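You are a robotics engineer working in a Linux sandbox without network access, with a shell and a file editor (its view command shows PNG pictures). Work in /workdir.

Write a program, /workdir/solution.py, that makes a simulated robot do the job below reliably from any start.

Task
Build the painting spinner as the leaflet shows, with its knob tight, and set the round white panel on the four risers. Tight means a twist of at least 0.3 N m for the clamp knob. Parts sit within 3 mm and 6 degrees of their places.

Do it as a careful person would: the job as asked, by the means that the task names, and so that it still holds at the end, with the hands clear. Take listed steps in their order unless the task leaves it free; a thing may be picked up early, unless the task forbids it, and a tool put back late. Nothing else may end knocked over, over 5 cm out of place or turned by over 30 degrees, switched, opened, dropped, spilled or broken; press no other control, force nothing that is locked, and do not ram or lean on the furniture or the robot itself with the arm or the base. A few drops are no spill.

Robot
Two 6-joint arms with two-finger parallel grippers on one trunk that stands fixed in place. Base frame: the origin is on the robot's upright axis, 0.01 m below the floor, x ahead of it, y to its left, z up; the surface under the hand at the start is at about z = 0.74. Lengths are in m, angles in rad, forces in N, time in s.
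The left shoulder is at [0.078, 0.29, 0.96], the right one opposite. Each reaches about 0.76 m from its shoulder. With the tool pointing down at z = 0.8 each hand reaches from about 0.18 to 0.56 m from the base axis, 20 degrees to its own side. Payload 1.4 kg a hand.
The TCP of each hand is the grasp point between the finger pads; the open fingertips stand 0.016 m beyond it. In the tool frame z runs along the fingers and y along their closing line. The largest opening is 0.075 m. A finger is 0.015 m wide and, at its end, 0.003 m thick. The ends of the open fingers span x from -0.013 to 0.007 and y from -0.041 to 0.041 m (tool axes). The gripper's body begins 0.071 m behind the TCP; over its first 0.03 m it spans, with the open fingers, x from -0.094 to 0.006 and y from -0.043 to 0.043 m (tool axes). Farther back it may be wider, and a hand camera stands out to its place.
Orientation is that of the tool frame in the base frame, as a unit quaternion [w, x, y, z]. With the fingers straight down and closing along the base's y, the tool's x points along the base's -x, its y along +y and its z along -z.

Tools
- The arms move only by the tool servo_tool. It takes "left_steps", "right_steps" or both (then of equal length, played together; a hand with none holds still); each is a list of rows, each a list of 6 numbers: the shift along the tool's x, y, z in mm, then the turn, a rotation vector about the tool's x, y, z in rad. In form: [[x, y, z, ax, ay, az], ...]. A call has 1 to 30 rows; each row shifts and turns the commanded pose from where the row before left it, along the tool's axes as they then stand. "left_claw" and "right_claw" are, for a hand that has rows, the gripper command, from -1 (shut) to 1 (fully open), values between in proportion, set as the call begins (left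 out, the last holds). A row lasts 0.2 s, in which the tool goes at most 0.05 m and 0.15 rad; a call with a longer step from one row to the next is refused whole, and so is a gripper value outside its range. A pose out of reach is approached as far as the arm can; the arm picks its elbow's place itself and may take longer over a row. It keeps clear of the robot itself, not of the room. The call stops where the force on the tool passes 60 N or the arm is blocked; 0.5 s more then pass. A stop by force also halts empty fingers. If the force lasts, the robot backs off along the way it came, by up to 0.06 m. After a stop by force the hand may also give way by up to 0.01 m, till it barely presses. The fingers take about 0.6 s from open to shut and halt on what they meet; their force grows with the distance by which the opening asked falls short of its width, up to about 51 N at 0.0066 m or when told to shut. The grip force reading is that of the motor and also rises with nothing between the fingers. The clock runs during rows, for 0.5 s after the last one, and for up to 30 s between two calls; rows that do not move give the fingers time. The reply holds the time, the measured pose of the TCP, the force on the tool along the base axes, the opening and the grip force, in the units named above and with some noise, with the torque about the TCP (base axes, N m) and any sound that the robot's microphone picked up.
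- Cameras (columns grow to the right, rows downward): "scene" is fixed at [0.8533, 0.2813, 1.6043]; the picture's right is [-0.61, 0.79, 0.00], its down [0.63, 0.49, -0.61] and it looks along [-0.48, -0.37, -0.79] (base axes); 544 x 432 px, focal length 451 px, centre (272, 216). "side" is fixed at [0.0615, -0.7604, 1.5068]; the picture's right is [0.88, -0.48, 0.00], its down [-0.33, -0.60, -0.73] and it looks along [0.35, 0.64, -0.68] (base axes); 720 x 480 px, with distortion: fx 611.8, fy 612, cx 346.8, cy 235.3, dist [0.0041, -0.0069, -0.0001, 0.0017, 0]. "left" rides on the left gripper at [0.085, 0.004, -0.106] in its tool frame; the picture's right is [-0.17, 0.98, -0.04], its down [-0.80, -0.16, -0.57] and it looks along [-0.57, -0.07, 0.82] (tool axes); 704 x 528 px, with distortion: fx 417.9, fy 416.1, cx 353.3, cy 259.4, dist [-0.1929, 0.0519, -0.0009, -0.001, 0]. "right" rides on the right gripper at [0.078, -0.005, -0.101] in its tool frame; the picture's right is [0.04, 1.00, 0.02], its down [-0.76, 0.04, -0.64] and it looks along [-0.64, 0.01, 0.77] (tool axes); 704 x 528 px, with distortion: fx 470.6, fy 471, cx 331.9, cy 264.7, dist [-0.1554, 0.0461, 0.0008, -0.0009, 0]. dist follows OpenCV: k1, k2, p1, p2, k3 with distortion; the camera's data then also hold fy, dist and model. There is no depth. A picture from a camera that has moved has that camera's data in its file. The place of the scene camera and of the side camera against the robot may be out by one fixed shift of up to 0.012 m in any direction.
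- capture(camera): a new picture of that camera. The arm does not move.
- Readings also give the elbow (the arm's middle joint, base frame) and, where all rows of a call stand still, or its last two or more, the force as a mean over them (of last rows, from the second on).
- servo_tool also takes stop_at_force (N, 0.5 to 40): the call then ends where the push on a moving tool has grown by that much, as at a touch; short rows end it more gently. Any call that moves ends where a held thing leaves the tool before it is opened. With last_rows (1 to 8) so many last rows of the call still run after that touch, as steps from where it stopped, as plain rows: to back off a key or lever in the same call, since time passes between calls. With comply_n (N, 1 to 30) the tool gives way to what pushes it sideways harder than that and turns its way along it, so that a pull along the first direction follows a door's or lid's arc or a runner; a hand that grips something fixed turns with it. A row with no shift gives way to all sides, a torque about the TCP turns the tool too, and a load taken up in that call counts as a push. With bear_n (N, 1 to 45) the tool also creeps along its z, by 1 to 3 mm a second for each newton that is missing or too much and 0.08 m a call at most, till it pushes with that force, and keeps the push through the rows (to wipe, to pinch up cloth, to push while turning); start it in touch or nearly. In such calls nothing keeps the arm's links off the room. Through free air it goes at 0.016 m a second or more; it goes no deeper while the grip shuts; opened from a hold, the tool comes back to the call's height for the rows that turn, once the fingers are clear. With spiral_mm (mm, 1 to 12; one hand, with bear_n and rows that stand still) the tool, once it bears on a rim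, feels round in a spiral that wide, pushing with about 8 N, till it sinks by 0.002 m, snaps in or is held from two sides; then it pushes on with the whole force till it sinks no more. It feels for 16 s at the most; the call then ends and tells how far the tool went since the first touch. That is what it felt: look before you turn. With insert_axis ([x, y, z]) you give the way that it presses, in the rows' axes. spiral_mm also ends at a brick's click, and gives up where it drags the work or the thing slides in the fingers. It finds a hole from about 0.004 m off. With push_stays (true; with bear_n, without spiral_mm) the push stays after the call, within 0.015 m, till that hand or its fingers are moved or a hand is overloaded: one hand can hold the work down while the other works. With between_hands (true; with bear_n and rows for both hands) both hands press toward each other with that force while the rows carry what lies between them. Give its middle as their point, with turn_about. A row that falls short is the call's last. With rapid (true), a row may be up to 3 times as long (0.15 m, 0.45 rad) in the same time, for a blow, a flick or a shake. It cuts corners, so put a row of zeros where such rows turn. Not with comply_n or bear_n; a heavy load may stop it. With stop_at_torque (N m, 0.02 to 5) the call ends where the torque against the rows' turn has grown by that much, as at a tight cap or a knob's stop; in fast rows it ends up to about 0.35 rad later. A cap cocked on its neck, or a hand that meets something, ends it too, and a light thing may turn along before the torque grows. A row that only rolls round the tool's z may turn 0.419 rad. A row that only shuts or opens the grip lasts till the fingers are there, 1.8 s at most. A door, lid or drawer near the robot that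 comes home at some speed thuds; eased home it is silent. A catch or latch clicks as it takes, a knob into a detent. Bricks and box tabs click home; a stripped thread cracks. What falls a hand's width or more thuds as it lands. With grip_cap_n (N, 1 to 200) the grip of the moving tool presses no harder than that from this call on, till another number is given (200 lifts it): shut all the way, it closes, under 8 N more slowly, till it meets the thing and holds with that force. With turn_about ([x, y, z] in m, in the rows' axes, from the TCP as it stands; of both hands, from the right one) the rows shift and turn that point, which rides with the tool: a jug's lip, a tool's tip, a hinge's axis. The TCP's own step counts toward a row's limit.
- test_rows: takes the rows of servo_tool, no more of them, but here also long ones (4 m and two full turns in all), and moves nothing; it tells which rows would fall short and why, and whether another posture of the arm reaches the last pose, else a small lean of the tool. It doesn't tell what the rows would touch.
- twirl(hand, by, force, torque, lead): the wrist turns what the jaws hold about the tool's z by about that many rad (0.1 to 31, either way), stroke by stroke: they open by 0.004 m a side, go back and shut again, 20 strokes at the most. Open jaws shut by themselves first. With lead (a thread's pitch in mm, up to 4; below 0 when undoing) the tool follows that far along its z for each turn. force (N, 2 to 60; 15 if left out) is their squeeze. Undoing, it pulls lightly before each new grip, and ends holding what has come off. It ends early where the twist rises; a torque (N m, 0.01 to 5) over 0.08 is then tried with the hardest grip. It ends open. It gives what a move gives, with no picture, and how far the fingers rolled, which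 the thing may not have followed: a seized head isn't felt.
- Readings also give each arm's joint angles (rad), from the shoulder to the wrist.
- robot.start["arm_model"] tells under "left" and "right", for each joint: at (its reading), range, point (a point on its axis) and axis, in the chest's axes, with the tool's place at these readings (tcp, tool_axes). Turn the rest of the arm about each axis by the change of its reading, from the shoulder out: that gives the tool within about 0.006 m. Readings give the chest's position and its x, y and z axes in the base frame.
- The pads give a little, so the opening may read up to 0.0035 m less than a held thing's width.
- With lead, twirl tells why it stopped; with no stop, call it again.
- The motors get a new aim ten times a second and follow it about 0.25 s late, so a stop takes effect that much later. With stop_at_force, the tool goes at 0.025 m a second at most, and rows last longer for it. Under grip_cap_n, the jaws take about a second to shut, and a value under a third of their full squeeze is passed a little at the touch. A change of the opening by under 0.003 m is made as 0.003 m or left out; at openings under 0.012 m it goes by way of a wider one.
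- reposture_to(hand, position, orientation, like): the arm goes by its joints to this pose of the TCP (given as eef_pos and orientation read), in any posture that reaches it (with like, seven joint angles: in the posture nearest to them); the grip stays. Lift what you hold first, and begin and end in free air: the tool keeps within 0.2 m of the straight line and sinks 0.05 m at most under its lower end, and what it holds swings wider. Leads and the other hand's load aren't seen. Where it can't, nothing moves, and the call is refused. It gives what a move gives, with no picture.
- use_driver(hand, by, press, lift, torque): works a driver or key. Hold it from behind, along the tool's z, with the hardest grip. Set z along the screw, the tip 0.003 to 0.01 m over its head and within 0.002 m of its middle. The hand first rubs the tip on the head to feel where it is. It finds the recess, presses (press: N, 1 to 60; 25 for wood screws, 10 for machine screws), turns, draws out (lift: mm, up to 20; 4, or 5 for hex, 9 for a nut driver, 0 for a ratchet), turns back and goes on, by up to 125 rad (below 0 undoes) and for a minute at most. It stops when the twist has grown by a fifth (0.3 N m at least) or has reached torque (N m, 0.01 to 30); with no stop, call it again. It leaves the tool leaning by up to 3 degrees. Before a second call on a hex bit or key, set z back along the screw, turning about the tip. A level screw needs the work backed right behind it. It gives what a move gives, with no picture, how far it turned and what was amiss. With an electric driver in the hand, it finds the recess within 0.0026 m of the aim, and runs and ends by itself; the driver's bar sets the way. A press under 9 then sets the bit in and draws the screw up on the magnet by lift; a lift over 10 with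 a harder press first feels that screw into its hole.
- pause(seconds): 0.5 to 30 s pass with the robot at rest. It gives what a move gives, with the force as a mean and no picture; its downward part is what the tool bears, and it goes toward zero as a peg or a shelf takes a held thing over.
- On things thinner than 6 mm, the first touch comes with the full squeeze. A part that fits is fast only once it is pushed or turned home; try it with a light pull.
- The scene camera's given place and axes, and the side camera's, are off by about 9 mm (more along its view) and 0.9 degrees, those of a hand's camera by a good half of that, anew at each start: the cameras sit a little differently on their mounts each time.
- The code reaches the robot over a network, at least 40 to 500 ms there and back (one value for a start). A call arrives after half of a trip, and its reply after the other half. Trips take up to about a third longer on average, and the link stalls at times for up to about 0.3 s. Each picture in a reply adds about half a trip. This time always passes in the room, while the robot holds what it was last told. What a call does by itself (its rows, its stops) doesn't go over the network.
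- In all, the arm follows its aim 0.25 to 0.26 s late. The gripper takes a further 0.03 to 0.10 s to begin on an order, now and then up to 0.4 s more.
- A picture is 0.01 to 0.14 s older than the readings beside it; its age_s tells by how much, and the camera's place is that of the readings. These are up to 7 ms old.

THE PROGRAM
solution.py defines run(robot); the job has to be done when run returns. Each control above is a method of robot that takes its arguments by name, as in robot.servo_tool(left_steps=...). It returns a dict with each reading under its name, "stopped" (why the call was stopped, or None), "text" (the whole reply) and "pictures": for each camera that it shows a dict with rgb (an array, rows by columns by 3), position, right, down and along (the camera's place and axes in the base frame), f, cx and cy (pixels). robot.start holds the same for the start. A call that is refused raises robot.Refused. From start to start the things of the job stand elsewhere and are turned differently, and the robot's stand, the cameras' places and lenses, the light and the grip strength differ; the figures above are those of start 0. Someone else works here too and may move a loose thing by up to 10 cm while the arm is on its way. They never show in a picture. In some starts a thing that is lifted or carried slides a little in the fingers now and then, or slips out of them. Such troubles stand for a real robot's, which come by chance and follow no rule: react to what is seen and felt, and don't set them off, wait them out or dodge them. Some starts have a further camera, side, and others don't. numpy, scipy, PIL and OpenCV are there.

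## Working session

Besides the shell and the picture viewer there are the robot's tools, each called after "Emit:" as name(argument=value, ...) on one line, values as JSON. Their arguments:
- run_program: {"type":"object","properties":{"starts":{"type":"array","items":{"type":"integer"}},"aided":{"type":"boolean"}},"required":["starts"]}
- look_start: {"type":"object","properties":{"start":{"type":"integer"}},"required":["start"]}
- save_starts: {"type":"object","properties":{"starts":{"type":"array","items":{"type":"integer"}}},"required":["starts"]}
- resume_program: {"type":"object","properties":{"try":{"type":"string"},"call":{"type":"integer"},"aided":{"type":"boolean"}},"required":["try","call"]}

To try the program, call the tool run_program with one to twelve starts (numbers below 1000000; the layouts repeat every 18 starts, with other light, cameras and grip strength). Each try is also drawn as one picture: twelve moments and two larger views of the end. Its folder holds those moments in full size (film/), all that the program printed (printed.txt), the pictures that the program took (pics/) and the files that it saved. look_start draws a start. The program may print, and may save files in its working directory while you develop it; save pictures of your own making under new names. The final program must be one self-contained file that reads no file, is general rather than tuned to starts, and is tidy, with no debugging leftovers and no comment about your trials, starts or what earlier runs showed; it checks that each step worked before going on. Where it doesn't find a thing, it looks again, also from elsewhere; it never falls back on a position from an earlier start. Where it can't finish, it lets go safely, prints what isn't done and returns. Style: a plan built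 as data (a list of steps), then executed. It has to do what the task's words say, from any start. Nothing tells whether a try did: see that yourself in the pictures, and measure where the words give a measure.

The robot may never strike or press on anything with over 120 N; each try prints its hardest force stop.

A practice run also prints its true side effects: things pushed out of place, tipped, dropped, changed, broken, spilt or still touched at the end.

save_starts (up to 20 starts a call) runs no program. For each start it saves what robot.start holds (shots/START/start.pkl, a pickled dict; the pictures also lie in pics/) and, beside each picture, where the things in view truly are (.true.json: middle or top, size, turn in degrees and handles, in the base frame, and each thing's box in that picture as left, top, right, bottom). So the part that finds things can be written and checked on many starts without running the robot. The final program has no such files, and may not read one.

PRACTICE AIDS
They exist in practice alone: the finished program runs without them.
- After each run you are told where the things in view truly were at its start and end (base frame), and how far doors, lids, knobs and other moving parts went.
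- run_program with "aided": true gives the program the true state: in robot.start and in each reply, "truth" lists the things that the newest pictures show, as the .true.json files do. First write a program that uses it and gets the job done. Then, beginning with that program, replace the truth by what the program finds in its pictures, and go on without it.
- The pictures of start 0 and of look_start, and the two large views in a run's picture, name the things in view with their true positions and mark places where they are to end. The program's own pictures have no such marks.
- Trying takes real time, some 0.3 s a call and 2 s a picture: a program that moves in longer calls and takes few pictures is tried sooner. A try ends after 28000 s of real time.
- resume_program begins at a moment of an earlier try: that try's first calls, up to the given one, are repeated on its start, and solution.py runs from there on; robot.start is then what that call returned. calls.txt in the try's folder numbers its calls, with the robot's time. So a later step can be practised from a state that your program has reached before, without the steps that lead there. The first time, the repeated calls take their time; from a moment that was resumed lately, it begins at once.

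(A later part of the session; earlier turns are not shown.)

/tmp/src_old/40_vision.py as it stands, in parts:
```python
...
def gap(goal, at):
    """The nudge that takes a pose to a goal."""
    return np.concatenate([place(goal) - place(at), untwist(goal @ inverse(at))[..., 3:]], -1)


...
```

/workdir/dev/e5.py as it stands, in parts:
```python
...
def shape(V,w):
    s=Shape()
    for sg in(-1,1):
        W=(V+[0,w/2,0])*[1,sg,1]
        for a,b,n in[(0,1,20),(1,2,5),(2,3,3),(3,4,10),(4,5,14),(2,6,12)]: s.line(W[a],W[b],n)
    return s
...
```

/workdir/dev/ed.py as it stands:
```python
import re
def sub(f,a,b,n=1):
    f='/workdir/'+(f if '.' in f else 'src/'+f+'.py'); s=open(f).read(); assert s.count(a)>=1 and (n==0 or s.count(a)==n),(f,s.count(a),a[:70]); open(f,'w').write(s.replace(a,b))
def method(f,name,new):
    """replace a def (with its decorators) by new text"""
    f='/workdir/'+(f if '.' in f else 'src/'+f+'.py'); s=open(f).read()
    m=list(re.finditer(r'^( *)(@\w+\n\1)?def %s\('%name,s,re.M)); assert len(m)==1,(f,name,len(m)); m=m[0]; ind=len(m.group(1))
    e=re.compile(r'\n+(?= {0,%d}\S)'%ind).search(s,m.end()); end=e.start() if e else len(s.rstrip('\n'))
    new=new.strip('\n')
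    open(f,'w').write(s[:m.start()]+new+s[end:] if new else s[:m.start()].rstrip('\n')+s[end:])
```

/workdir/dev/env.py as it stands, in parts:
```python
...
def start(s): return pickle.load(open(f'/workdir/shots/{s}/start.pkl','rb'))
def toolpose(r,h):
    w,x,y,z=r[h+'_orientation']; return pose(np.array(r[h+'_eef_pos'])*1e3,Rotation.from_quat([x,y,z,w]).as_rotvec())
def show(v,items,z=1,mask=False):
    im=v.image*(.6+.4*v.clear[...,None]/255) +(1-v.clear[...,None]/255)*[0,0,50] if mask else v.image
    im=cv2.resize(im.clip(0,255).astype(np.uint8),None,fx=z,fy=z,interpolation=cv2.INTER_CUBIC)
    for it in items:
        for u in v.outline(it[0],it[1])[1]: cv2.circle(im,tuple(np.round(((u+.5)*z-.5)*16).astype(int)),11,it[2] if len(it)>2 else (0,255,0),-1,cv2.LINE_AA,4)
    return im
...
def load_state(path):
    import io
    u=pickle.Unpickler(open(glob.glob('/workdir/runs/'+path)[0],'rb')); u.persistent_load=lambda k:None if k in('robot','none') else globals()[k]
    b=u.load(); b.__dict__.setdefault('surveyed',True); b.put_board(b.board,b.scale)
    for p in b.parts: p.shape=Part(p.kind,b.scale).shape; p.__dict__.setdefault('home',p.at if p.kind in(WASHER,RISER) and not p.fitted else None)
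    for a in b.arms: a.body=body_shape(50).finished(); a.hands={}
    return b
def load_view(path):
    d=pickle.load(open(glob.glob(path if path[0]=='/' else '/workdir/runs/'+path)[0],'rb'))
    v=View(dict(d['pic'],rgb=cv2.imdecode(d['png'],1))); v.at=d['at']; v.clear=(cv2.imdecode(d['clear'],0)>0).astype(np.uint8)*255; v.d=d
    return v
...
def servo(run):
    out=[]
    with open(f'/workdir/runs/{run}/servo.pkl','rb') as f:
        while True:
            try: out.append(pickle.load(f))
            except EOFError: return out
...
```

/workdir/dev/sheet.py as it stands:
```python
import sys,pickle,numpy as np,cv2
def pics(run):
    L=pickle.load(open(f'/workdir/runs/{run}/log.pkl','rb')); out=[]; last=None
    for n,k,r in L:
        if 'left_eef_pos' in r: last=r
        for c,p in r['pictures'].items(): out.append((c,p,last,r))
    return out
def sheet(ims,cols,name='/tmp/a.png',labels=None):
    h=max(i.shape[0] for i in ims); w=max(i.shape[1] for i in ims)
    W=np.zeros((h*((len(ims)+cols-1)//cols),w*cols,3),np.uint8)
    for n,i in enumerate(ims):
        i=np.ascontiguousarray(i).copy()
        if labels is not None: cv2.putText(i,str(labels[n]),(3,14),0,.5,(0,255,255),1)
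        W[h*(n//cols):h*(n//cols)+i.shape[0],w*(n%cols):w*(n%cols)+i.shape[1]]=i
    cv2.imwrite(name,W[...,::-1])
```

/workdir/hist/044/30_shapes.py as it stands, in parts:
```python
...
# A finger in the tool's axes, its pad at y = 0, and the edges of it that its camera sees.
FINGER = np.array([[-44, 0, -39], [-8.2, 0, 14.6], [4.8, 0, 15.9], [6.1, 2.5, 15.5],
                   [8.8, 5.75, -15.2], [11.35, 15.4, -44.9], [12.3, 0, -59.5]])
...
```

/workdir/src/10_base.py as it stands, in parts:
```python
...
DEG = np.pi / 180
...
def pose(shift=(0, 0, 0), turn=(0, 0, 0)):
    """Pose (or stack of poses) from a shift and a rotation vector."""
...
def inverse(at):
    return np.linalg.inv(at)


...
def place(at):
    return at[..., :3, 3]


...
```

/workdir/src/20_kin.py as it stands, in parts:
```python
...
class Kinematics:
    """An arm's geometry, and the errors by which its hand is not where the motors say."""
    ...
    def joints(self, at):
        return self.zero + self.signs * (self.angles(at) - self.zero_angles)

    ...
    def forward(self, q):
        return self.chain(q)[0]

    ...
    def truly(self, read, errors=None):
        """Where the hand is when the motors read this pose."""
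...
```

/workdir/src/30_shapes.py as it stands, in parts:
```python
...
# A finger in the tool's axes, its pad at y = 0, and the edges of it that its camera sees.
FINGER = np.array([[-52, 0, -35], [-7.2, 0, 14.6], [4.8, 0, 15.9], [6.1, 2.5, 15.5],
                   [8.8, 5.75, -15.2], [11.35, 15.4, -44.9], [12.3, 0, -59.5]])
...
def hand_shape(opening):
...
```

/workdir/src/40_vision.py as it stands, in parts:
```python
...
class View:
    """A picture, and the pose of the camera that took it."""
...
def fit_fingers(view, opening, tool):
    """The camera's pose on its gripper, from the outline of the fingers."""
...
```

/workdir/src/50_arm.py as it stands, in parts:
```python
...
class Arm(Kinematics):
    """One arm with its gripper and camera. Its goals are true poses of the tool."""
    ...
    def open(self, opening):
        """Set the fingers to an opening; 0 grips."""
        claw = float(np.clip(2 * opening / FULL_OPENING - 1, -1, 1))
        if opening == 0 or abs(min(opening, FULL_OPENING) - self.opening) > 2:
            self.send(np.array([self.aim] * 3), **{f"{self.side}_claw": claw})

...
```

View /tmp/a.png

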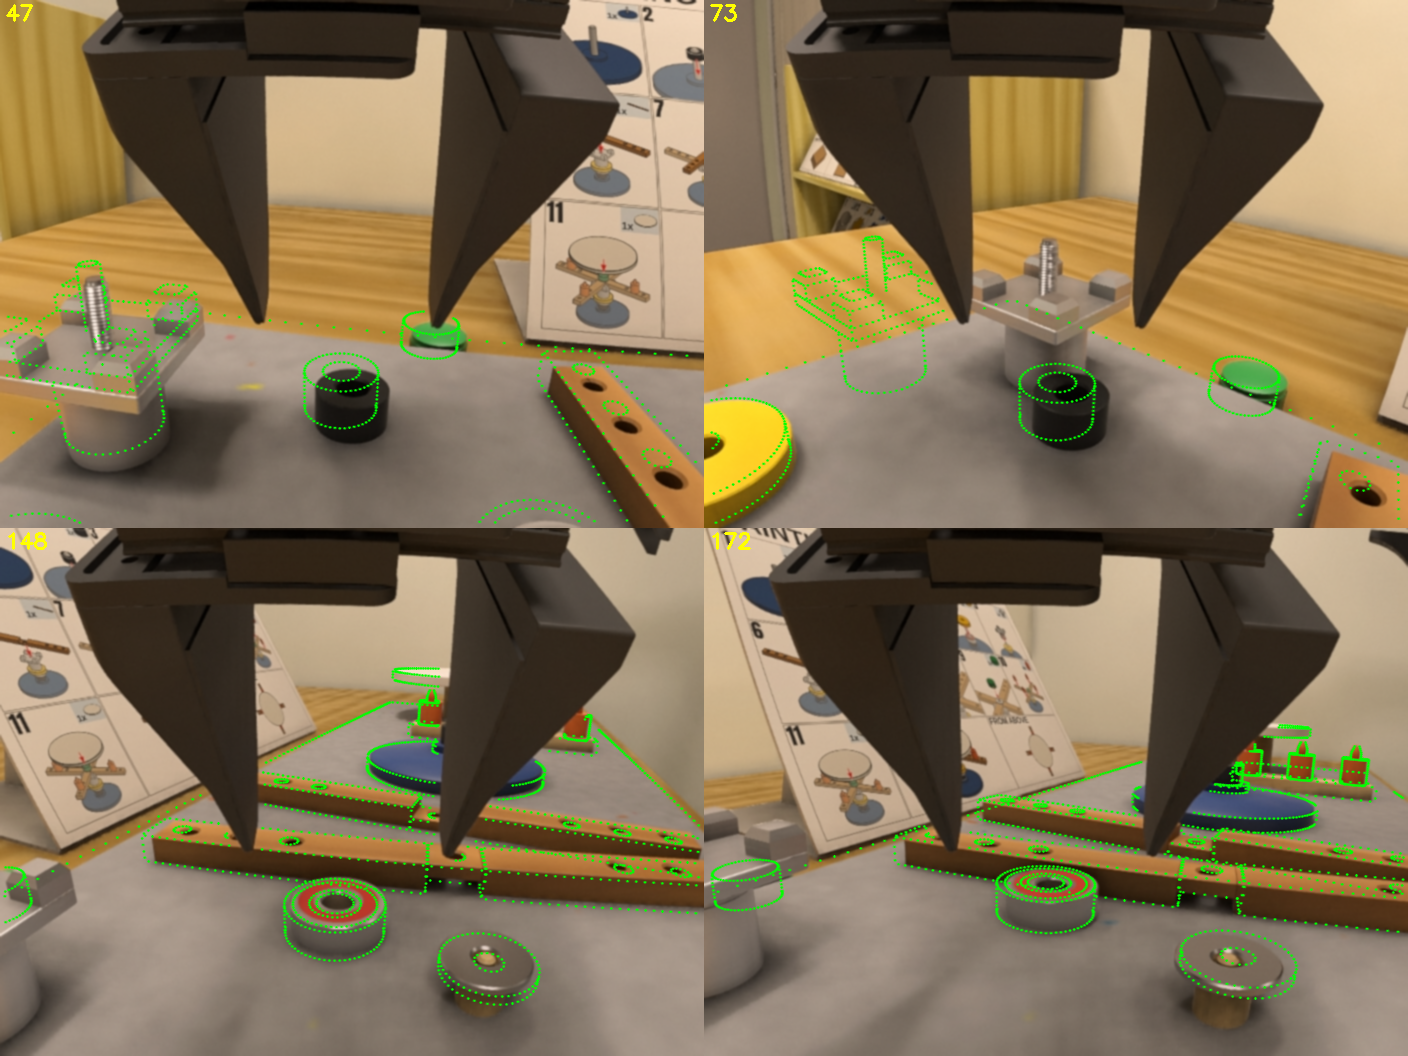

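```bash
cd /workdir && sed -n 1,112p src/50_arm.py; cat src/20_kin.py
```

```text
# ---------------------------------------------------------------- arms

def eased(count):
    """Shares of a way that starts and ends softly."""
    return (1 - np.cos(np.pi * np.arange(1, count + 1) / count))[:, None] / 2


def pointing(yaw, pitch):
    """The tool's turn with its fingers down, pitched forward and then yawed."""
    yaw, pitch = np.asarray(yaw)[..., None], np.asarray(pitch)[..., None]
    return pose(turn=yaw * Z) @ pose(turn=(np.pi - pitch) * Y)


def rows_between(poses):
    return untwist(inverse(poses[:-1]) @ poses[1:])


class Arm(Kinematics):
    """One arm with its gripper and camera. Its goals are true poses of the tool."""

    def __init__(self, robot, side):
        super().__init__(robot.start, side)
        self.robot, self.side = robot, side
        self.note(robot.start)
        self.aim = self.read
        self.trim = np.zeros(6)  # what the last picture showed beyond the known errors
        self.load = self.grip = None  # the part in the fingers, and the tool's pose in its frame
        self.grip_is_bad = False
        self.lens = fit_fingers(self.picture(), self.opening, self.read)
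        self.body, self.hands = body_shape(50).finished(), {}

    @property
    def at(self):
        return nudged(self.truly(self.read), self.trim)

    def reading(self, goal):
        return self.reading_for(nudged(goal, -self.trim))

    def hand(self, opening=None):
        opening = round(self.opening if opening is None else opening)
        if opening not in self.hands:
            self.hands[opening] = hand_shape(opening)
        return self.hands[opening]

    def bones(self, q):
        """Points along the links, from the upper arm to the gripper's body."""
        tool, points, _ = self.chain(q)
        upper, fore = (np.linspace(points[..., i, :], points[..., i + 1, :], 6, axis=-2)[..., 1:, :] for i in (1, 2))
        return np.concatenate([upper, fore, points[..., 4:5, :], carry(tool, self.knuckle)], -2)

    def picture(self):
        return View(self.robot.capture(camera=self.side)["pictures"][self.side])

    def note(self, reply):
        turn = Rotation.from_quat(np.roll(reply[f"{self.side}_orientation"], -1)).as_rotvec()
        self.read = pose(np.array(reply[f"{self.side}_eef_pos"]) * 1000, turn)
        self.opening = reply[f"{self.side}_width"] * 1000
        self.force, self.moment = (np.array(reply[f"{self.side}_{name}"]) for name in ("ft_force", "moment"))
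        self.reply = reply  # dev

    def send(self, aims, **options):
        """Lead the motors through these readings."""
        for chunk in np.split(aims, range(30, len(aims), 30)):
            rows = rows_between(np.concatenate([self.aim[None], chunk])).tolist()
            reply = self.robot.servo_tool(**{f"{self.side}_steps": rows}, **options)
            self.note(reply)
            short = any("out of reach" in name for name in reply)
            self.aim = self.read if short or reply["stopped"] else chunk[-1]
            if reply["stopped"] or norm(gap(chunk[-1], self.aim) * [1, 1, 1, 100, 100, 100]) > 12:
                raise Trouble(f"the {self.side} arm stopped short: {reply['stopped'] or 'out of reach'}")

    def sweep(self, way, pace):
        """Follow a way, given as a function of its share, with at most this many mm a row."""
        rows = rows_between(way(np.vstack([[0], eased(20)])))
        longest = max(norm(rows[:, :3], axis=1).max() / pace, norm(rows[:, 3:], axis=1).max() / .135)
        self.send(way(eased(max(2, int(20 * longest) + 1))))

    def allow_for_lag(self, shares=.7):
        """In free air, take what the arm falls short of its aim as something to make up for."""
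        self.aim = nudged(self.aim, shares * gap(self.read, self.aim))

    def swing(self, goal, pace=42):
        """Go to these joint angles, or as near as the joints' ends allow."""
        start, goal = self.joints(self.aim), np.clip(goal, *(self.limits + [.02, -.02]).T)
        self.sweep(lambda share: self.forward(start + share * (goal - start)), pace)

    def push(self, goal, pace=6):
        """Go straight toward a pose, where something may be in the way."""
        start, step = self.aim, gap(self.reading(goal), self.aim)
        self.sweep(lambda share: nudged(start, share * step), pace)

    def glide(self, goal, pace=15):
        """Go straight to a pose through free air."""
        self.push(goal, pace)
        if norm(place(goal) - place(self.at)) > 14:
            self.push(self.at)
            raise Trouble(f"the {self.side} hand met something")
        self.allow_for_lag()

    def settle(self, goal, tolerance=.7, upright=.6):
        """Come closely to a pose; a miss in height counts less."""
        for _ in range(6):
            miss = gap(goal, self.at)
            if norm(miss[:3] * [1, 1, upright]) < tolerance and norm(miss[3:]) < (tolerance + .3) * DEG:
                break
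            self.glide(goal)
            if norm(self.force) > 25:
                raise Trouble(f"the {self.side} hand met something")

    def circle(self, start, middle, angle, press=0):

# ---------------------------------------------------------------- kinematics

class Kinematics:
    """An arm's geometry, and the errors by which its hand is not where the motors say."""

    # Expected size of the errors: joint zeros, joint sag, place of the arm, place of the hand.
    ERROR_SIZE = np.r_[np.array([1, 1.5, 1.5, 3, 2.5, 2]) * DEG,
                       np.array([.001, .1, .15, .6, .6, .3]) * DEG,
                       [8] * 3, [.4 * DEG] * 3, [1] * 3, [.4 * DEG] * 3]
    LINK_WEIGHTS = np.array([0, 14, 10, 8, 0, 10])
    STIFFNESS = np.array([8, 8, 8, 1, 1, 1])  # of the joints, against each other

    def __init__(self, start, side):
        model = start["arm_model"][side]
        chest = pose(np.array(start["chest position"]) * 1000)
        chest[:3, :3] = np.array(start["chest axes"]).T
        real = np.ptp(model["range"], axis=1) > 0
        self.zero = np.array(model["at"])[real]
        self.limits = np.array(model["range"])[real]
        self.points = carry(chest, np.array(model["point"])[real] * 1000)
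        self.axes = unit(np.array(model["axis"])[real] @ chest[:3, :3].T)
        tool = pose(np.array(model["tcp"]) * 1000)
        tool[:3, :3] = np.array(model["tool_axes"]).T
        self.tool = twist(untwist(chest @ tool))
        self.root, shoulder, elbow, wrist = self.points[:4]
        knuckle = self.points[5] + self.axes[5] * dot(self.points[4] - self.points[5], self.axes[5])
        self.knuckle = carry(inverse(self.tool), knuckle[None])
        self.shoulder = norm((shoulder - self.root)[:2]), shoulder[2]
        self.lengths = norm(elbow - shoulder), norm(wrist - elbow), norm(knuckle - wrist)
        across = np.cross(Z, level(heading(knuckle - self.root)))
        along = self.tool[:3, 2]
        self.signs = np.sign(dot(self.axes, np.array(
            [Z, across, across, across, np.cross(along, across), along])))
        self.zero_angles = self.angles(self.tool)
        self.errors = np.zeros(len(self.ERROR_SIZE))

    def angles(self, at):
        """Heading, shoulder, elbow, wrist pitch, sideways lean and roll for a tool pose."""
        upper, fore, stub = self.lengths
        knuckle = carry(at, self.knuckle)[..., 0, :]
        along = at[..., :3, 2]
        azimuth = heading(knuckle - self.root)
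        out = level(azimuth)
        across = np.cross(Z, out)
        pitch = np.pi - np.arctan2(dot(along, out), -along[..., 2])
        far = dot(knuckle - self.root, out) - self.shoulder[0] - stub * np.sin(pitch)
        high = knuckle[..., 2] - self.shoulder[1] - stub * np.cos(pitch)
        cosine = (far ** 2 + high ** 2 - upper ** 2 - fore ** 2) / (2 * upper * fore)
        elbow = np.arccos(np.clip(cosine, -1, 1))
        shoulder = np.arctan2(far, high) - np.arctan2(fore * np.sin(elbow), upper + fore * np.cos(elbow))
        hinge = unit(np.cross(along, across))
        roll = np.arctan2(dot(at[..., :3, 1], hinge), -dot(at[..., :3, 0], hinge))
        lean = np.arcsin(np.clip(dot(along, across), -1, 1))
        return np.stack([azimuth, shoulder, elbow, pitch - shoulder - elbow, lean, roll], -1)

    def joints(self, at):
        return self.zero + self.signs * (self.angles(at) - self.zero_angles)

    def slack(self, q):
        """How far the joints are from their ends and the elbow from being straight."""
        bend = self.signs[2] * (q[..., 2] - self.zero[2]) + self.zero_angles[2]
        ends = np.minimum(q - self.limits[:, 0], self.limits[:, 1] - q).min(-1)
        return np.minimum(ends, (bend - .2) / 2)

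    def chain(self, q):
        """Tool pose, and each joint's point and axis."""
        total, points, axes = np.broadcast_to(np.eye(4), q.shape[:-1] + (4, 4)), [], []
        turns = about(self.points, self.axes * (q - self.zero)[..., None])
        for i in range(6):
            points.append(carry(total, self.points[i:i + 1])[..., 0, :])
            axes.append(total[..., :3, :3] @ self.axes[i])
            total = total @ turns[..., i, :, :]
        return total @ self.tool, np.stack(points, -2), np.stack(axes, -2)

    def forward(self, q):
        return self.chain(q)[0]

    def pressing(self, at, depth):
        """The pose, lower by some depth, to aim at so that the soft arm pushes straight down at the given one."""
        tool, points, axes = self.chain(self.joints(at))
        slopes = np.concatenate([np.cross(axes, place(tool)[..., None, :] - points), axes], -1)
        give = (slopes * (slopes[..., 2] / self.STIFFNESS)[..., None]).sum(-2)
        return nudged(at, -depth * give / give[..., 2:3])

    def truly(self, read, errors=None):
        """Where the hand is when the motors read this pose."""
        errors = self.errors if errors is None else errors
        q = self.joints(read)
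        tool, points, axes = self.chain(q)
        ends = np.concatenate([points[..., 1:, :], place(tool)[..., None, :]], -2)
        levers = ((points + ends) / 2)[..., None, :, :] - points[..., :, None, :]
        loads = np.triu(np.ones((6, 6))) * self.LINK_WEIGHTS / 1000
        torques = dot(np.cross((levers * loads[..., None]).sum(-2), -Z), axes)
        bent = self.forward(q + errors[..., :6] + errors[..., 6:12] * torques)
        return (pose(self.root) @ twist(errors[..., 12:18]) @ pose(-self.root)
                @ bent @ inverse(tool) @ read @ twist(errors[..., 18:]))

    def reading_for(self, true):
        """What the motors have to read for the hand to be at this pose."""
        read = true
        for _ in range(3):
            read = read @ inverse(self.truly(read)) @ true
        return read
```

```bash
cd /workdir && for r in runs/03[2-9]_* runs/04[3-5]_*; do [ -f $r/trace.txt ] && awk -v r=${r#runs/} '$3=="view"{n++; if(n>19&&n<=38){s=$4; k[s]++; t[s]+=$12*$12; a[s]+=$13*$13}} END{if(k["l"]==10) printf "%s r%.1f/%.2f l%.1f/%.2f\n", r, sqrt(t["r"]/9), sqrt(a["r"]/9), sqrt(t["l"]/10), sqrt(a["l"]/10)}' $r/trace.txt; done | sed 's/_start/\//' | paste - - - - 
```

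```text
032/144 r0.5/0.14 l0.4/0.12	032/145 r0.4/0.12 l0.4/0.15	032/146 r0.4/0.13 l0.3/0.13	032/147 r0.4/0.13 l0.3/0.13
032/154 r0.6/0.15 l0.4/0.12	032/155 r0.5/0.11 l0.4/0.14	032/157 r0.5/0.10 l0.4/0.14	032/159 r0.6/0.17 l0.4/0.13
033/160 r0.5/0.15 l0.5/0.15	033/161 r0.4/0.13 l0.4/0.15	033/162 r0.4/0.11 l0.4/0.14	033/163 r0.4/0.14 l0.3/0.13
033/164 r0.4/0.11 l0.4/0.14	033/165 r0.5/0.14 l0.3/0.12	033/166 r0.5/0.15 l2.5/0.71	033/167 r0.5/0.14 l0.4/0.16
033/168 r0.3/0.12 l0.3/0.13	033/170 r0.5/0.15 l0.5/0.16	033/171 r0.4/0.16 l0.9/0.20	033/172 r0.5/0.18 l0.3/0.11
037/173 r0.5/0.14 l0.4/0.11	037/174 r0.4/0.14 l0.4/0.13	037/175 r0.6/0.16 l0.4/0.15	037/176 r0.5/0.15 l0.5/0.13
037/177 r0.6/0.14 l0.3/0.08	037/178 r0.5/0.15 l0.4/0.14	037/180 r0.5/0.14 l0.4/0.12	037/181 r0.3/0.11 l0.3/0.13
037/183 r0.4/0.16 l0.2/0.14	037/186 r0.5/0.15 l0.5/0.10	037/187 r0.5/0.14 l0.4/0.14	037/188 r0.4/0.12 l0.3/0.12
043/192 r0.5/0.14 l0.5/0.16	043/195 r0.6/0.13 l0.4/0.14	043/196 r0.5/0.14 l0.4/0.15	043/202 r0.4/0.13 l1.9/0.60
043/203 r0.5/0.16 l0.7/0.16	043/204 r0.4/0.13 l0.4/0.10	043/205 r0.5/0.15 l0.4/0.13	043/206 r0.5/0.14 l0.4/0.15
043/207 r0.4/0.14 l0.6/0.15	043/209 r0.4/0.09 l0.4/0.14	043/210 r0.4/0.13 l0.4/0.15	043/214 r0.4/0.14 l0.4/0.16
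045/216 r0.5/0.14 l0.3/0.12	045/217 r0.4/0.11 l0.3/0.10	045/218 r0.5/0.13 l0.4/0.15	045/219 r0.4/0.16 l0.3/0.12
045/220 r0.4/0.12 l2.2/0.63	045/221 r0.7/0.15 l0.5/0.13	045/222 r0.4/0.09 l0.4/0.11	045/224 r0.4/0.13 l0.5/0.15
045/225 r0.4/0.11 l0.7/0.18	045/228 r0.5/0.15 l0.5/0.18	045/230 r0.5/0.12 l0.4/0.14	045/232 r0.4/0.12 l0.4/0.17
```

```bash
cd /workdir && sed -n '/^class View/,/def outline/p' src/40_vision.py; sed -n '/^def fit_fingers/,/^def [a-z]/p' src/40_vision.py; cd dev; cat > /tmp/t.py <<'EOF'
exec(open('/workdir/dev/env.py').read())
ims=[]
for s in (4,22,5,23,9,27):
    st=start(s)
    for h in ('left','right'):
        p=st['pictures'][h]; v=View(p); read=toolpose(st,h); given=inverse(read)@v.at; lens=fit_fingers(v,st[h+'_width']*1e3,read)
        print(s,h,p.get('model'),round(p['f']),p['rgb'].shape[:2],np.round(p['dist'],3),place(given),gap(lens,given)*[1,1,1,57,57,57])
        if s in(4,22) and h=='left':
            v.at=read@lens; ims.append(show(v,[(hand_shape(st[h+'_width']*1e3),read)])[::-1,::-1])
cv2.imwrite('/tmp/a.png',np.hstack(ims)[...,::-1])
for r in ('033_start166','043_start202','045_start220','045_start221'):
    d=load_view(r+'/views/0031.pkl').d if os.path.exists(f'/workdir/runs/{r}/views/0031.pkl') else load_view(r+'/views/0032.pkl').d
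    v=View(dict(d['pic'],rgb=cv2.imdecode(d['png'],1))); given=inverse(d['read'])@v.at
    b=load_state(r+'/states/4?.pkl'); print(r,d['side'],gap(d['lens'],given)*[1,1,1,57,57,57],'\n  ',(b.arms[1].errors/Arm.ERROR_SIZE).round(1))
EOF
OMP_NUM_THREADS=1 python /tmp/t.py
```

```text
class View:
    """A picture, and the pose of the camera that took it."""

    def __init__(self, picture):
        self.focal = np.array([picture["f"], picture.get("fy", picture["f"])])
        self.centre = np.array([picture["cx"], picture["cy"]])
        self.dist = np.array(picture.get("dist", np.zeros(5)), float)
        at = pose(np.array(picture["position"]) * 1000)
        at[:3, :3] = np.array([picture["right"], picture["down"], picture["along"]]).T
        self.at = twist(untwist(at))
        image = blur(np.asarray(picture["rgb"], np.float32), .7)
        self.clear = np.zeros(image.shape[:2], np.uint8)
        self.clear[4:-4, 4:-4] = 255
        across, down = (cv2.Sobel(image, -1, *order) / 8 for order in ((1, 0), (0, 1)))
        a, b, c = dot(across, across), dot(across, down), dot(down, down)
        self.grain = float(np.sqrt(8 * np.percentile(a + c, 30) + 4))
        crest = cv2.dilate(a + c, np.ones((3, 3))) + self.grain ** 2
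        slants = np.dstack([a - c, 2 * b]) / crest[..., None]
        self.colours, self.slants, self.soft_slants = packed(image), packed(slants), packed(blur(slants, 1.3))
        self.arm = self.read = self.tints = None

    @property
    def image(self):
        return unpacked(self.colours)

    def pixels(self, points):
        """Where points in the camera's frame show."""
        flat = np.clip(points[..., :2] / np.maximum(points[..., 2:], 1), -1.6, 1.6)
        square = dot(flat, flat)[..., None]
        k1, k2, p1, p2 = self.dist[:4]
        bent = (flat * (1 + square * (k1 + k2 * square)) + (square + 2 * flat ** 2) * [p2, p1]
                + 2 * flat[..., :1] * flat[..., 1:] * [p1, p2])
        return bent * self.focal + self.centre

    def project(self, points):
        return self.pixels(carry(inverse(self.at), points))

    def shows(self, pixels):
        return sample(self.clear, pixels) > 252

    def clear_of(self, solids, margin=3):
        """Which pixels are left when these convex solids are masked out."""
        covered = np.zeros_like(self.clear)
        shares = np.linspace(0, 1, 7)[:, None, None, None]
        for corners in solids:
            points = carry(inverse(self.at), corners)
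            if points[:, 2].min() < 150:
                points = (points + shares * (points[:, None] - points)).reshape(-1, 3)
            points = points[points[:, 2] > 25]
            if len(points) > 2:
                cv2.fillConvexPoly(covered, cv2.convexHull(self.pixels(points).round().astype(np.int32)), 255)
        return self.clear & ~cv2.dilate(covered, np.ones((3, 3)), iterations=margin)

    def mask(self, shape, at):
        self.clear = self.clear_of(carry(at, corners) for corners in shape.solids)

    def outline(self, shape, at, others=()):
def fit_fingers(view, opening, tool):
    """The camera's pose on its gripper, from the outline of the fingers."""
    shape = hand_shape(opening)
    shape.faces = []
    shifts = grid(span(12, 1), span(12, 1), span(20, 1)) @ view.at[:3, :3].T
    points, _, normals = view.outline(shape, tool)
    dark = cv2.erode(view.image.max(2), np.ones((5, 5))) < 100
    points, slants = carry(tool, points[::2]), blur(unpacked(view.slants) * dark[..., None], 2)
    merit = in_batches(
        lambda some: view.agreement(view.project(points + some[:, None]), normals[::2], slants).sum(1), shifts)
    found = fit([view], shape, pose(shifts[merit.argmax()]) @ tool, leeway(5, .5), (5, 4, 3, 2, 2, 1.5))
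    return inverse(found.at) @ view.at
4 left radial 403 (528, 704) [-0.14  0.03 -0.   -0.    0.  ] [  81.33   12.2  -105.48] [ 0.07 -0.09  2.04 -0.76  0.29 -0.29]
4 right radial 392 (528, 704) [-0.17  0.05 -0.    0.    0.  ] [  81.35  -10.6  -101.6 ] [1.13 0.67 7.28 0.67 0.52 0.25]
22 left radial 403 (528, 704) [-0.2   0.05 -0.   -0.    0.  ] [  87.48    8.18 -104.16] [ 3.77  0.65 -7.07 -0.52  0.2   0.06]
22 right radial 449 (528, 704) [-0.18  0.03  0.    0.    0.  ] [  83.32   -7.7  -104.27] [ 1.79  2.81  3.59  1.16 -0.    0.29]
5 left radial 444 (528, 704) [-0.14  0.04  0.    0.    0.  ] [  76.55   13.59 -100.45] [-0.04 -2.88  9.06 -0.55 -0.2   0.13]
5 right radial 419 (528, 704) [-0.17  0.04 -0.    0.    0.  ] [  76.8    -3.72 -102.62] [ 1.33 -5.78  3.02  0.4  -0.14 -0.37]
23 left radial 414 (528, 704) [-0.2   0.07  0.   -0.    0.  ] [  81.82    7.35 -103.97] [-1.71 -3.03  2.98  0.19  0.52 -0.48]
23 right radial 466 (528, 704) [-0.15  0.04 -0.    0.    0.  ] [  81.17  -14.05 -103.83] [-2.52  1.49  3.19  0.21 -0.22 -0.29]
9 left radial 423 (528, 704) [-0.16  0.04  0.    0.    0.  ] [  83.78    1.64 -104.96] [ 6.17  4.39  6.62 -0.04  0.85 -0.23]
9 right radial 433 (528, 704) [-0.18  0.03 -0.   -0.    0.  ] [  85.89   -3.17 -105.38] [  4.39   0.58 -10.19  -0.12   0.51   0.13]
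27 left radial 435 (528, 704) [-0.15  0.03  0.   -0.    0.  ] [  86.17   10.62 -102.63] [-7.02  0.3   3.92 -0.76  0.15 -0.33]
27 right radial 453 (528, 704) [-0.14  0.02  0.    0.    0.  ] [  84.09  -14.48 -102.46] [ 0.16  3.28 -0.72  0.62  0.48 -0.28]
033_start166 left [ 1.56 -4.47 -5.9  -0.36  0.15  0.25] 
   [-0.  -0.8 -1.4  2.9  0.4 -0.2  0.   0.5 -0.5  1.7 -0.9 -0.1  0.9  0.1 -1.3 -0.7  0.1  0.   0.3  0.7  0.   1.5 -2.1 -0.2]
043_start202 left [-4.51  5.98 -1.9  -0.39 -0.4  -0.54] 
   [-0.3 -1.9 -0.2  2.4  0.2 -0.4  0.   1.6 -0.2  1.4 -1.4 -0.   1.2 -0.1 -1.1 -0.4 -0.9  0.1  1.   1.9  0.   2.4 -0.5 -0.5]
045_start220 left [ 0.14 -2.24 -2.76  0.23  0.04 -0.09] 
   [-0.  -0.3 -1.7  2.8  0.3 -0.2  0.   0.9 -0.5  1.7  0.9 -0.1  0.7  0.2 -1.1 -0.4 -1.3  0.  -0.6  1.2 -0.3  1.1 -1.6 -0.3]
045_start221 left [-7.16 -3.77  6.33 -0.32  0.13 -0.17] 
   [-0.7 -0.3 -0.1  0.5 -1.4 -1.5  0.   0.3  0.3  0.8  0.9 -0.   0.4  0.3  0.1  1.3 -0.6  0.3 -0.2  0.1 -0.2  0.5 -0.2  0.3]
```

View /tmp/a.png

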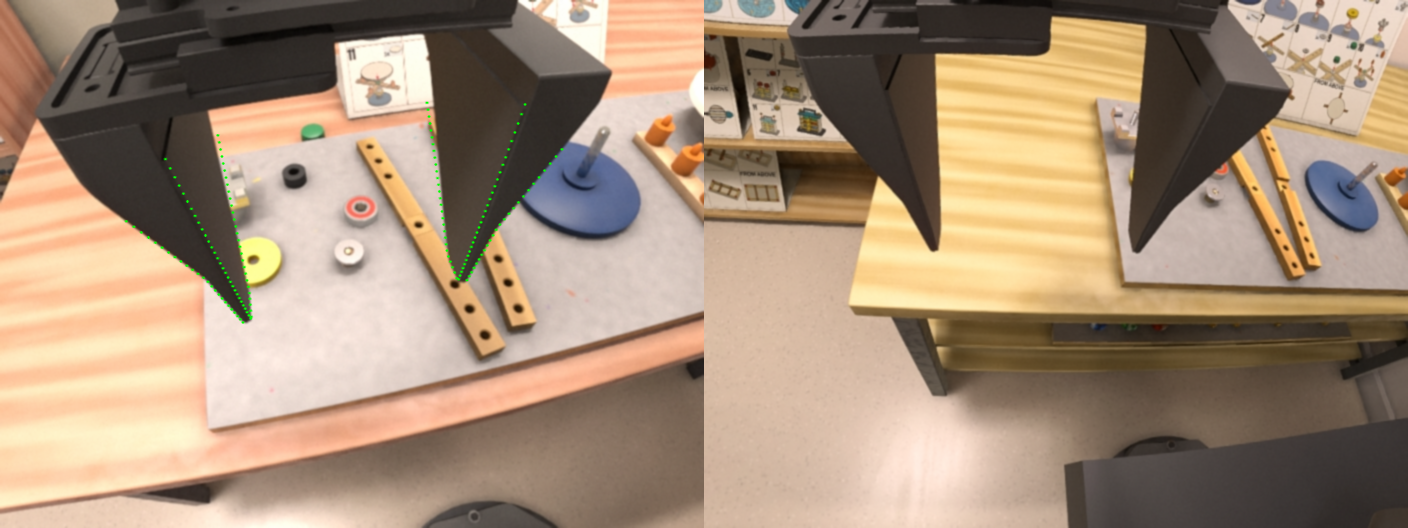

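```bash
cd /workdir && cat > /tmp/e.py <<'EOF'
exec(open('/workdir/dev/ed.py').read())
sub('30_shapes','[[-52, 0, -35], [-7.2, 0, 14.6]','[[-44, 0, -39], [-8.2, 0, 14.6]')
EOF
python /tmp/e.py; cd dev; cat > /tmp/t.py <<'EOF'
exec(open('/workdir/dev/env.py').read())
for s in (4,22,5,23,9):
    st=start(s); k=Kinematics(st,'left'); print(s,k.zero,k.signs,k.zero_angles,np.round(k.lengths,1),k.knuckle,k.root)
for r in ('045_start220','045_start221'):
    b=load_state(r+'/states/4?.pkl'); a=b.arms[1]; print(r,a.zero,a.signs)
    for c,k,rep in servo(r):
        if 'left_steps' in k and c<48:
            read=toolpose(rep,'left'); q=np.delete(rep['left_joint angles'],2)
            print(c,(q/DEG).round(),((a.joints(read)-q)/DEG).round(1),gap(a.forward(a.joints(read)),read)*[1,1,1,57,57,57])
    for arm,read,seen,root in b.sightings:
        if arm is a:
            tool=b.board@inverse(pose(seen[:3]*b.scale,seen[3:]))@inverse(a.lens)
            print('  true-read joints',((a.joints(tool)-a.joints(read))/DEG).round(1),'q',(a.joints(read)/DEG).round(),'resid',((a.joints(tool)-a.joints(a.truly(read)))/DEG).round(1))
EOF
OMP_NUM_THREADS=1 python /tmp/t.py | sed 's/  */ /g'
```

```text
4 [0.29 0.24 1.65 1.24 1.57 0.28] [-1. 1. 1. 1. 1. -1.] [-0.29 0.24 1.41 1.48 0. -0.28] [264. 252.2 73.9] [[ -43.95 -0.05 -166.33]] [ 59.9 300.1 919.2]
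22 [-0.71 0.07 1.62 1.45 1.58 -0.71] [-1. 1. 1. 1. 1. -1.] [0.71 0.07 1.38 1.69 0.01 0.71] [264. 252.2 74.1] [[ -43.99 0.01 -166.25]] [ 60.16 299.99 919.2 ]
5 [0.14 0.05 1.84 1.24 1.57 0.14] [-1. 1. 1. 1. 1. -1.] [-0.14 0.05 1.6 1.48 0. -0.14] [264. 252.3 73.9] [[ -44.04 -0.03 -166.38]] [ 60.1 299.8 919.1]
23 [0.04 0.16 1.73 1.26 1.57 0.04] [-1. 1. 1. 1. 1. -1.] [-0.04 0.16 1.49 1.5 -0.01 -0.04] [264. 252.2 74. ] [[ -43.98 -0.01 -166.29]] [ 60.1 300.1 919. ]
9 [-0.58 0.08 1.78 1.27 1.58 -0.58] [-1. 1. 1. 1. 1. -1.] [0.58 0.08 1.54 1.51 0.01 0.58] [264. 252.3 73.9] [[ -44.06 -0.01 -166.3 ]] [ 60.22 300.08 919.2 ]
045_start220 [0.26 0.2 1.7 1.23 1.56 0.25] [-1. 1. 1. 1. 1. -1.]
4 [-10. -5. 106. 69. 90. 0.] [-0. 0. 0.1 -0. 0.1 0.2] [ 0. 0. 0. -0. -0. -0.]
24 [32. 21. 84. 64. 90. -0.] [-0.1 -0.1 0.1 -0.1 0. -0. ] [-0. -0.01 -0. -0. -0. -0. ]
26 [ 29. 52. 46. 69. 83. -45.] [-0. 0.2 -0.4 0.3 0. 0.1] [-0.01 -0.01 -0.01 -0. -0. 0. ]
28 [39. 55. 43. 75. 98. 68.] [ 0. 0.1 -0.3 0.2 -0.1 0. ] [-0.02 -0.01 0. -0. 0. -0. ]
30 [39. 34. 83. 38. 90. -1.] [-0. -0.1 0.1 -0. -0.1 -0. ] [-0.01 -0.01 -0.01 -0. 0. -0. ]
32 [26. 35. 77. 72. 89. -1.] [-0.1 0. -0.1 0.1 0. 0. ] [-0. -0. -0. 0. -0. -0.]
34 [14. 46. 61. 58. 89. -1.] [ 0. -0. 0. -0. 0. 0.] [-0. -0.01 -0.01 -0. -0. -0. ]
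36 [ -9. 48. 58. 61. 83. -44.] [-0. 0.2 -0.2 0.2 0. 0.1] [ 0. -0.01 -0.01 -0. -0. 0. ]
38 [ -1. 24. 96. 61. 98. -54.] [-0. 0. -0.1 0. -0. -0. ] [ 0.01 -0. 0. 0. -0. -0. ]
40 [-15. 51. 41. 81. 91. -64.] [ 0. 0. -0. 0.1 0.1 -0. ] [ 0.01 -0.01 -0. 0. -0. -0. ]
42 [-11. 25. 87. 64. 90. 0.] [-0. -0.1 -0. 0. -0. 0. ] [ 0. -0. -0. 0. -0. -0.]
44 [-11. 24. 87. 64. 90. 1.] [ 0. -0.1 0.1 -0. 0.1 0. ] [ 0. -0. -0. 0. -0. -0.]
45 [ 10. 40. 83. 21. 100. 18.] [-0.1 0. -0. -0. -0. 0. ] [-0.01 -0.02 -0. -0. -0. -0. ]
46 [ 10. 45. 86. 13. 100. 18.] [-0.1 0. -0. -0. -0. 0.1] [-0.01 -0.02 -0. -0. -0. -0. ]
 true-read joints [-1.6 0.6 -1.9 6.3 0.2 -1.4] q [32. 21. 84. 64. 90. -0.] resid [-0.6 0.4 -0.2 -0.1 -0.1 -0.1]
 true-read joints [-0.3 -0. -0.8 6.5 0.2 -1.1] q [ 29. 53. 46. 70. 83. -45.] resid [ 0.5 -1.9 3.3 -1.8 0.2 -0. ]
 true-read joints [-0.1 0.4 -1.1 6.2 0.5 -0.9] q [39. 55. 42. 75. 98. 68.] resid [ 0.4 1.1 -1.7 0.9 -0.8 0. ]
 true-read joints [-1.4 0.6 -1.6 6.3 0.3 -1.4] q [39. 34. 83. 38. 90. -1.] resid [-0.5 -0. 0.4 -0.7 0.1 -0.2]
 true-read joints [-1.4 0.7 -2.4 6.2 0.3 -1.3] q [26. 35. 77. 72. 89. -1.] resid [-0.5 -0.1 0. -0. -0.1 -0.2]
 true-read joints [-0.9 0.4 -1.6 6.2 -0.1 -1.2] q [14. 46. 62. 57. 89. -1.] resid [-0.1 -0.6 1.1 -0.8 -0.2 -0.2]
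 true-read joints [-0.5 1.6 -3.4 7.7 -0.4 -1.1] q [ -9. 49. 58. 61. 83. -44.] resid [-0. -0.8 1.6 -0.9 -0. -0.4]
 true-read joints [ 0.1 1.3 -3.1 7.8 -0.7 -1.3] q [-15. 51. 41. 81. 91. -64.] resid [ 0.6 -1.9 3.6 -1.7 -0.2 -0.6]
 true-read joints [-1.3 1.1 -2.8 6.7 -0.5 -1. ] q [-11. 24. 87. 64. 90. 0.] resid [-0.6 0.2 -0.3 0.2 -0.5 -0.1]
045_start221 [ 0.08 -0.02 1.75 1.41 1.57 0.08] [-1. 1. 1. 1. 1. -1.]
4 [-10. -4. 106. 69. 90. 0.] [-0.1 0. -0. -0. -0. -0. ] [ 0. -0. -0. -0. -0. -0.]
24 [28. 18. 85. 67. 90. -1.] [-0. 0.1 -0.1 0.1 -0.1 -0. ] [-0.01 -0.01 -0.02 -0. 0. -0. ]
26 [ 25. 54. 41. 76. 86. -44.] [ 0.1 -0.2 0.2 -0.2 0.1 -0.1] [-0.02 -0.02 -0.03 -0. 0. -0. ]
28 [ 38. 51. 47. 78. 102. 72.] [ 0. 0.2 -0.3 0.1 0. 0. ] [-0.02 -0.02 -0.02 -0. -0. 0. ]
30 [36. 32. 83. 43. 93. 3.] [ 0.1 0. 0. -0. 0. -0.1] [-0.02 -0.02 -0.03 -0. 0. -0. ]
32 [24. 37. 72. 79. 93. 2.] [ 0. -0. 0.1 -0.1 -0.1 0. ] [-0.01 -0.01 -0.01 0. -0. 0. ]
34 [12. 42. 66. 61. 93. 3.] [ 0.1 -0. -0.1 0.1 0. -0. ] [-0.01 -0.02 -0.03 -0. -0. -0. ]
36 [-12. 43. 64. 64. 86. -43.] [-0.1 -0. -0.1 -0. -0.1 -0. ] [-0. -0.03 -0.03 -0. 0. -0. ]
38 [ -0. 21. 97. 67. 101. -52.] [-0. 0. 0. -0.1 0. -0.1] [ 0. -0.01 -0.01 0. -0. 0. ]
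40 [-17. 43. 55. 81. 94. -63.] [-0. 0.1 -0.2 0.1 0. -0.1] [-0. -0.02 -0.02 0. -0. 0. ]
42 [-11. 19. 92. 69. 93. 2.] [-0.1 0. -0.1 0.1 -0.1 -0. ] [ 0. -0.01 -0.01 0. -0. 0. ]
44 [-12. 19. 92. 69. 93. 2.] [-0. 0.1 -0.2 0.2 -0.1 -0.1] [ 0. -0.01 -0.01 0. -0. 0. ]
45 [ 3. 12. 147. -19. 83. -9.] [ 0. 0. -0. -0.1 -0.1 -0.1] [ 0. -0.01 -0.03 -0. 0. -0. ]
47 [ 3. 12. 147. -20. 83. -9.] [-0. 0. 0.1 0. 0. -0.1] [ 0. -0.01 -0.03 -0. 0. -0. ]
 true-read joints [-1.3 -0.1 -0. 1.4 -3.1 -3.7] q [28. 18. 85. 67. 90. -1.] resid [-0.1 -0.3 0.5 -0.4 0.1 -0.1]
 true-read joints [-1.1 1.6 -3.5 3.8 -3. -3.5] q [ 25. 54. 41. 76. 86. -44.] resid [ 0. 0.5 -1.2 0.8 0.1 -0. ]
 true-read joints [-1.2 0.3 -0.3 1.5 -3. -3.5] q [ 38. 52. 46. 78. 102. 72.] resid [-0.1 0.1 -0.1 -0. -0.1 0. ]
 true-read joints [-1.1 0.2 -0.2 1.7 -3.3 -3.6] q [37. 32. 83. 43. 93. 3.] resid [ 0.1 0. 0.1 -0.2 0. 0.1]
 true-read joints [-1.2 1.2 -2.3 2.6 -3.2 -3.5] q [24. 37. 73. 79. 93. 2.] resid [ 0. 0.9 -1.5 1. -0.1 -0.1]
 true-read joints [-0.9 0. -0.5 1.7 -3.2 -3.4] q [12. 42. 66. 61. 93. 3.] resid [ 0.2 -0.4 0.7 -0.4 0.1 0.1]
 true-read joints [-0.9 1. -2.9 3.5 -3. -3.2] q [-12. 43. 64. 64. 86. -43.] resid [ 0. 0.3 -0.9 0.9 0.3 0.1]
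 true-read joints [-1.1 0.3 -1.2 2. -3.3 -3.1] q [ -0. 21. 97. 67. 101. -52.] resid [-0. 0.1 -0.1 0.1 -0. 0.2]
 true-read joints [-0.9 1.5 -3.7 3.6 -3.5 -3.2] q [-17. 43. 55. 81. 94. -63.] resid [-0. 0.6 -1.1 0.7 -0.1 -0.1]
 true-read joints [-1.1 0. -1. 1.8 -3.3 -3.2] q [-11. 19. 92. 69. 93. 2.] resid [-0.1 -0.1 0.1 0. -0. 0.1]
```

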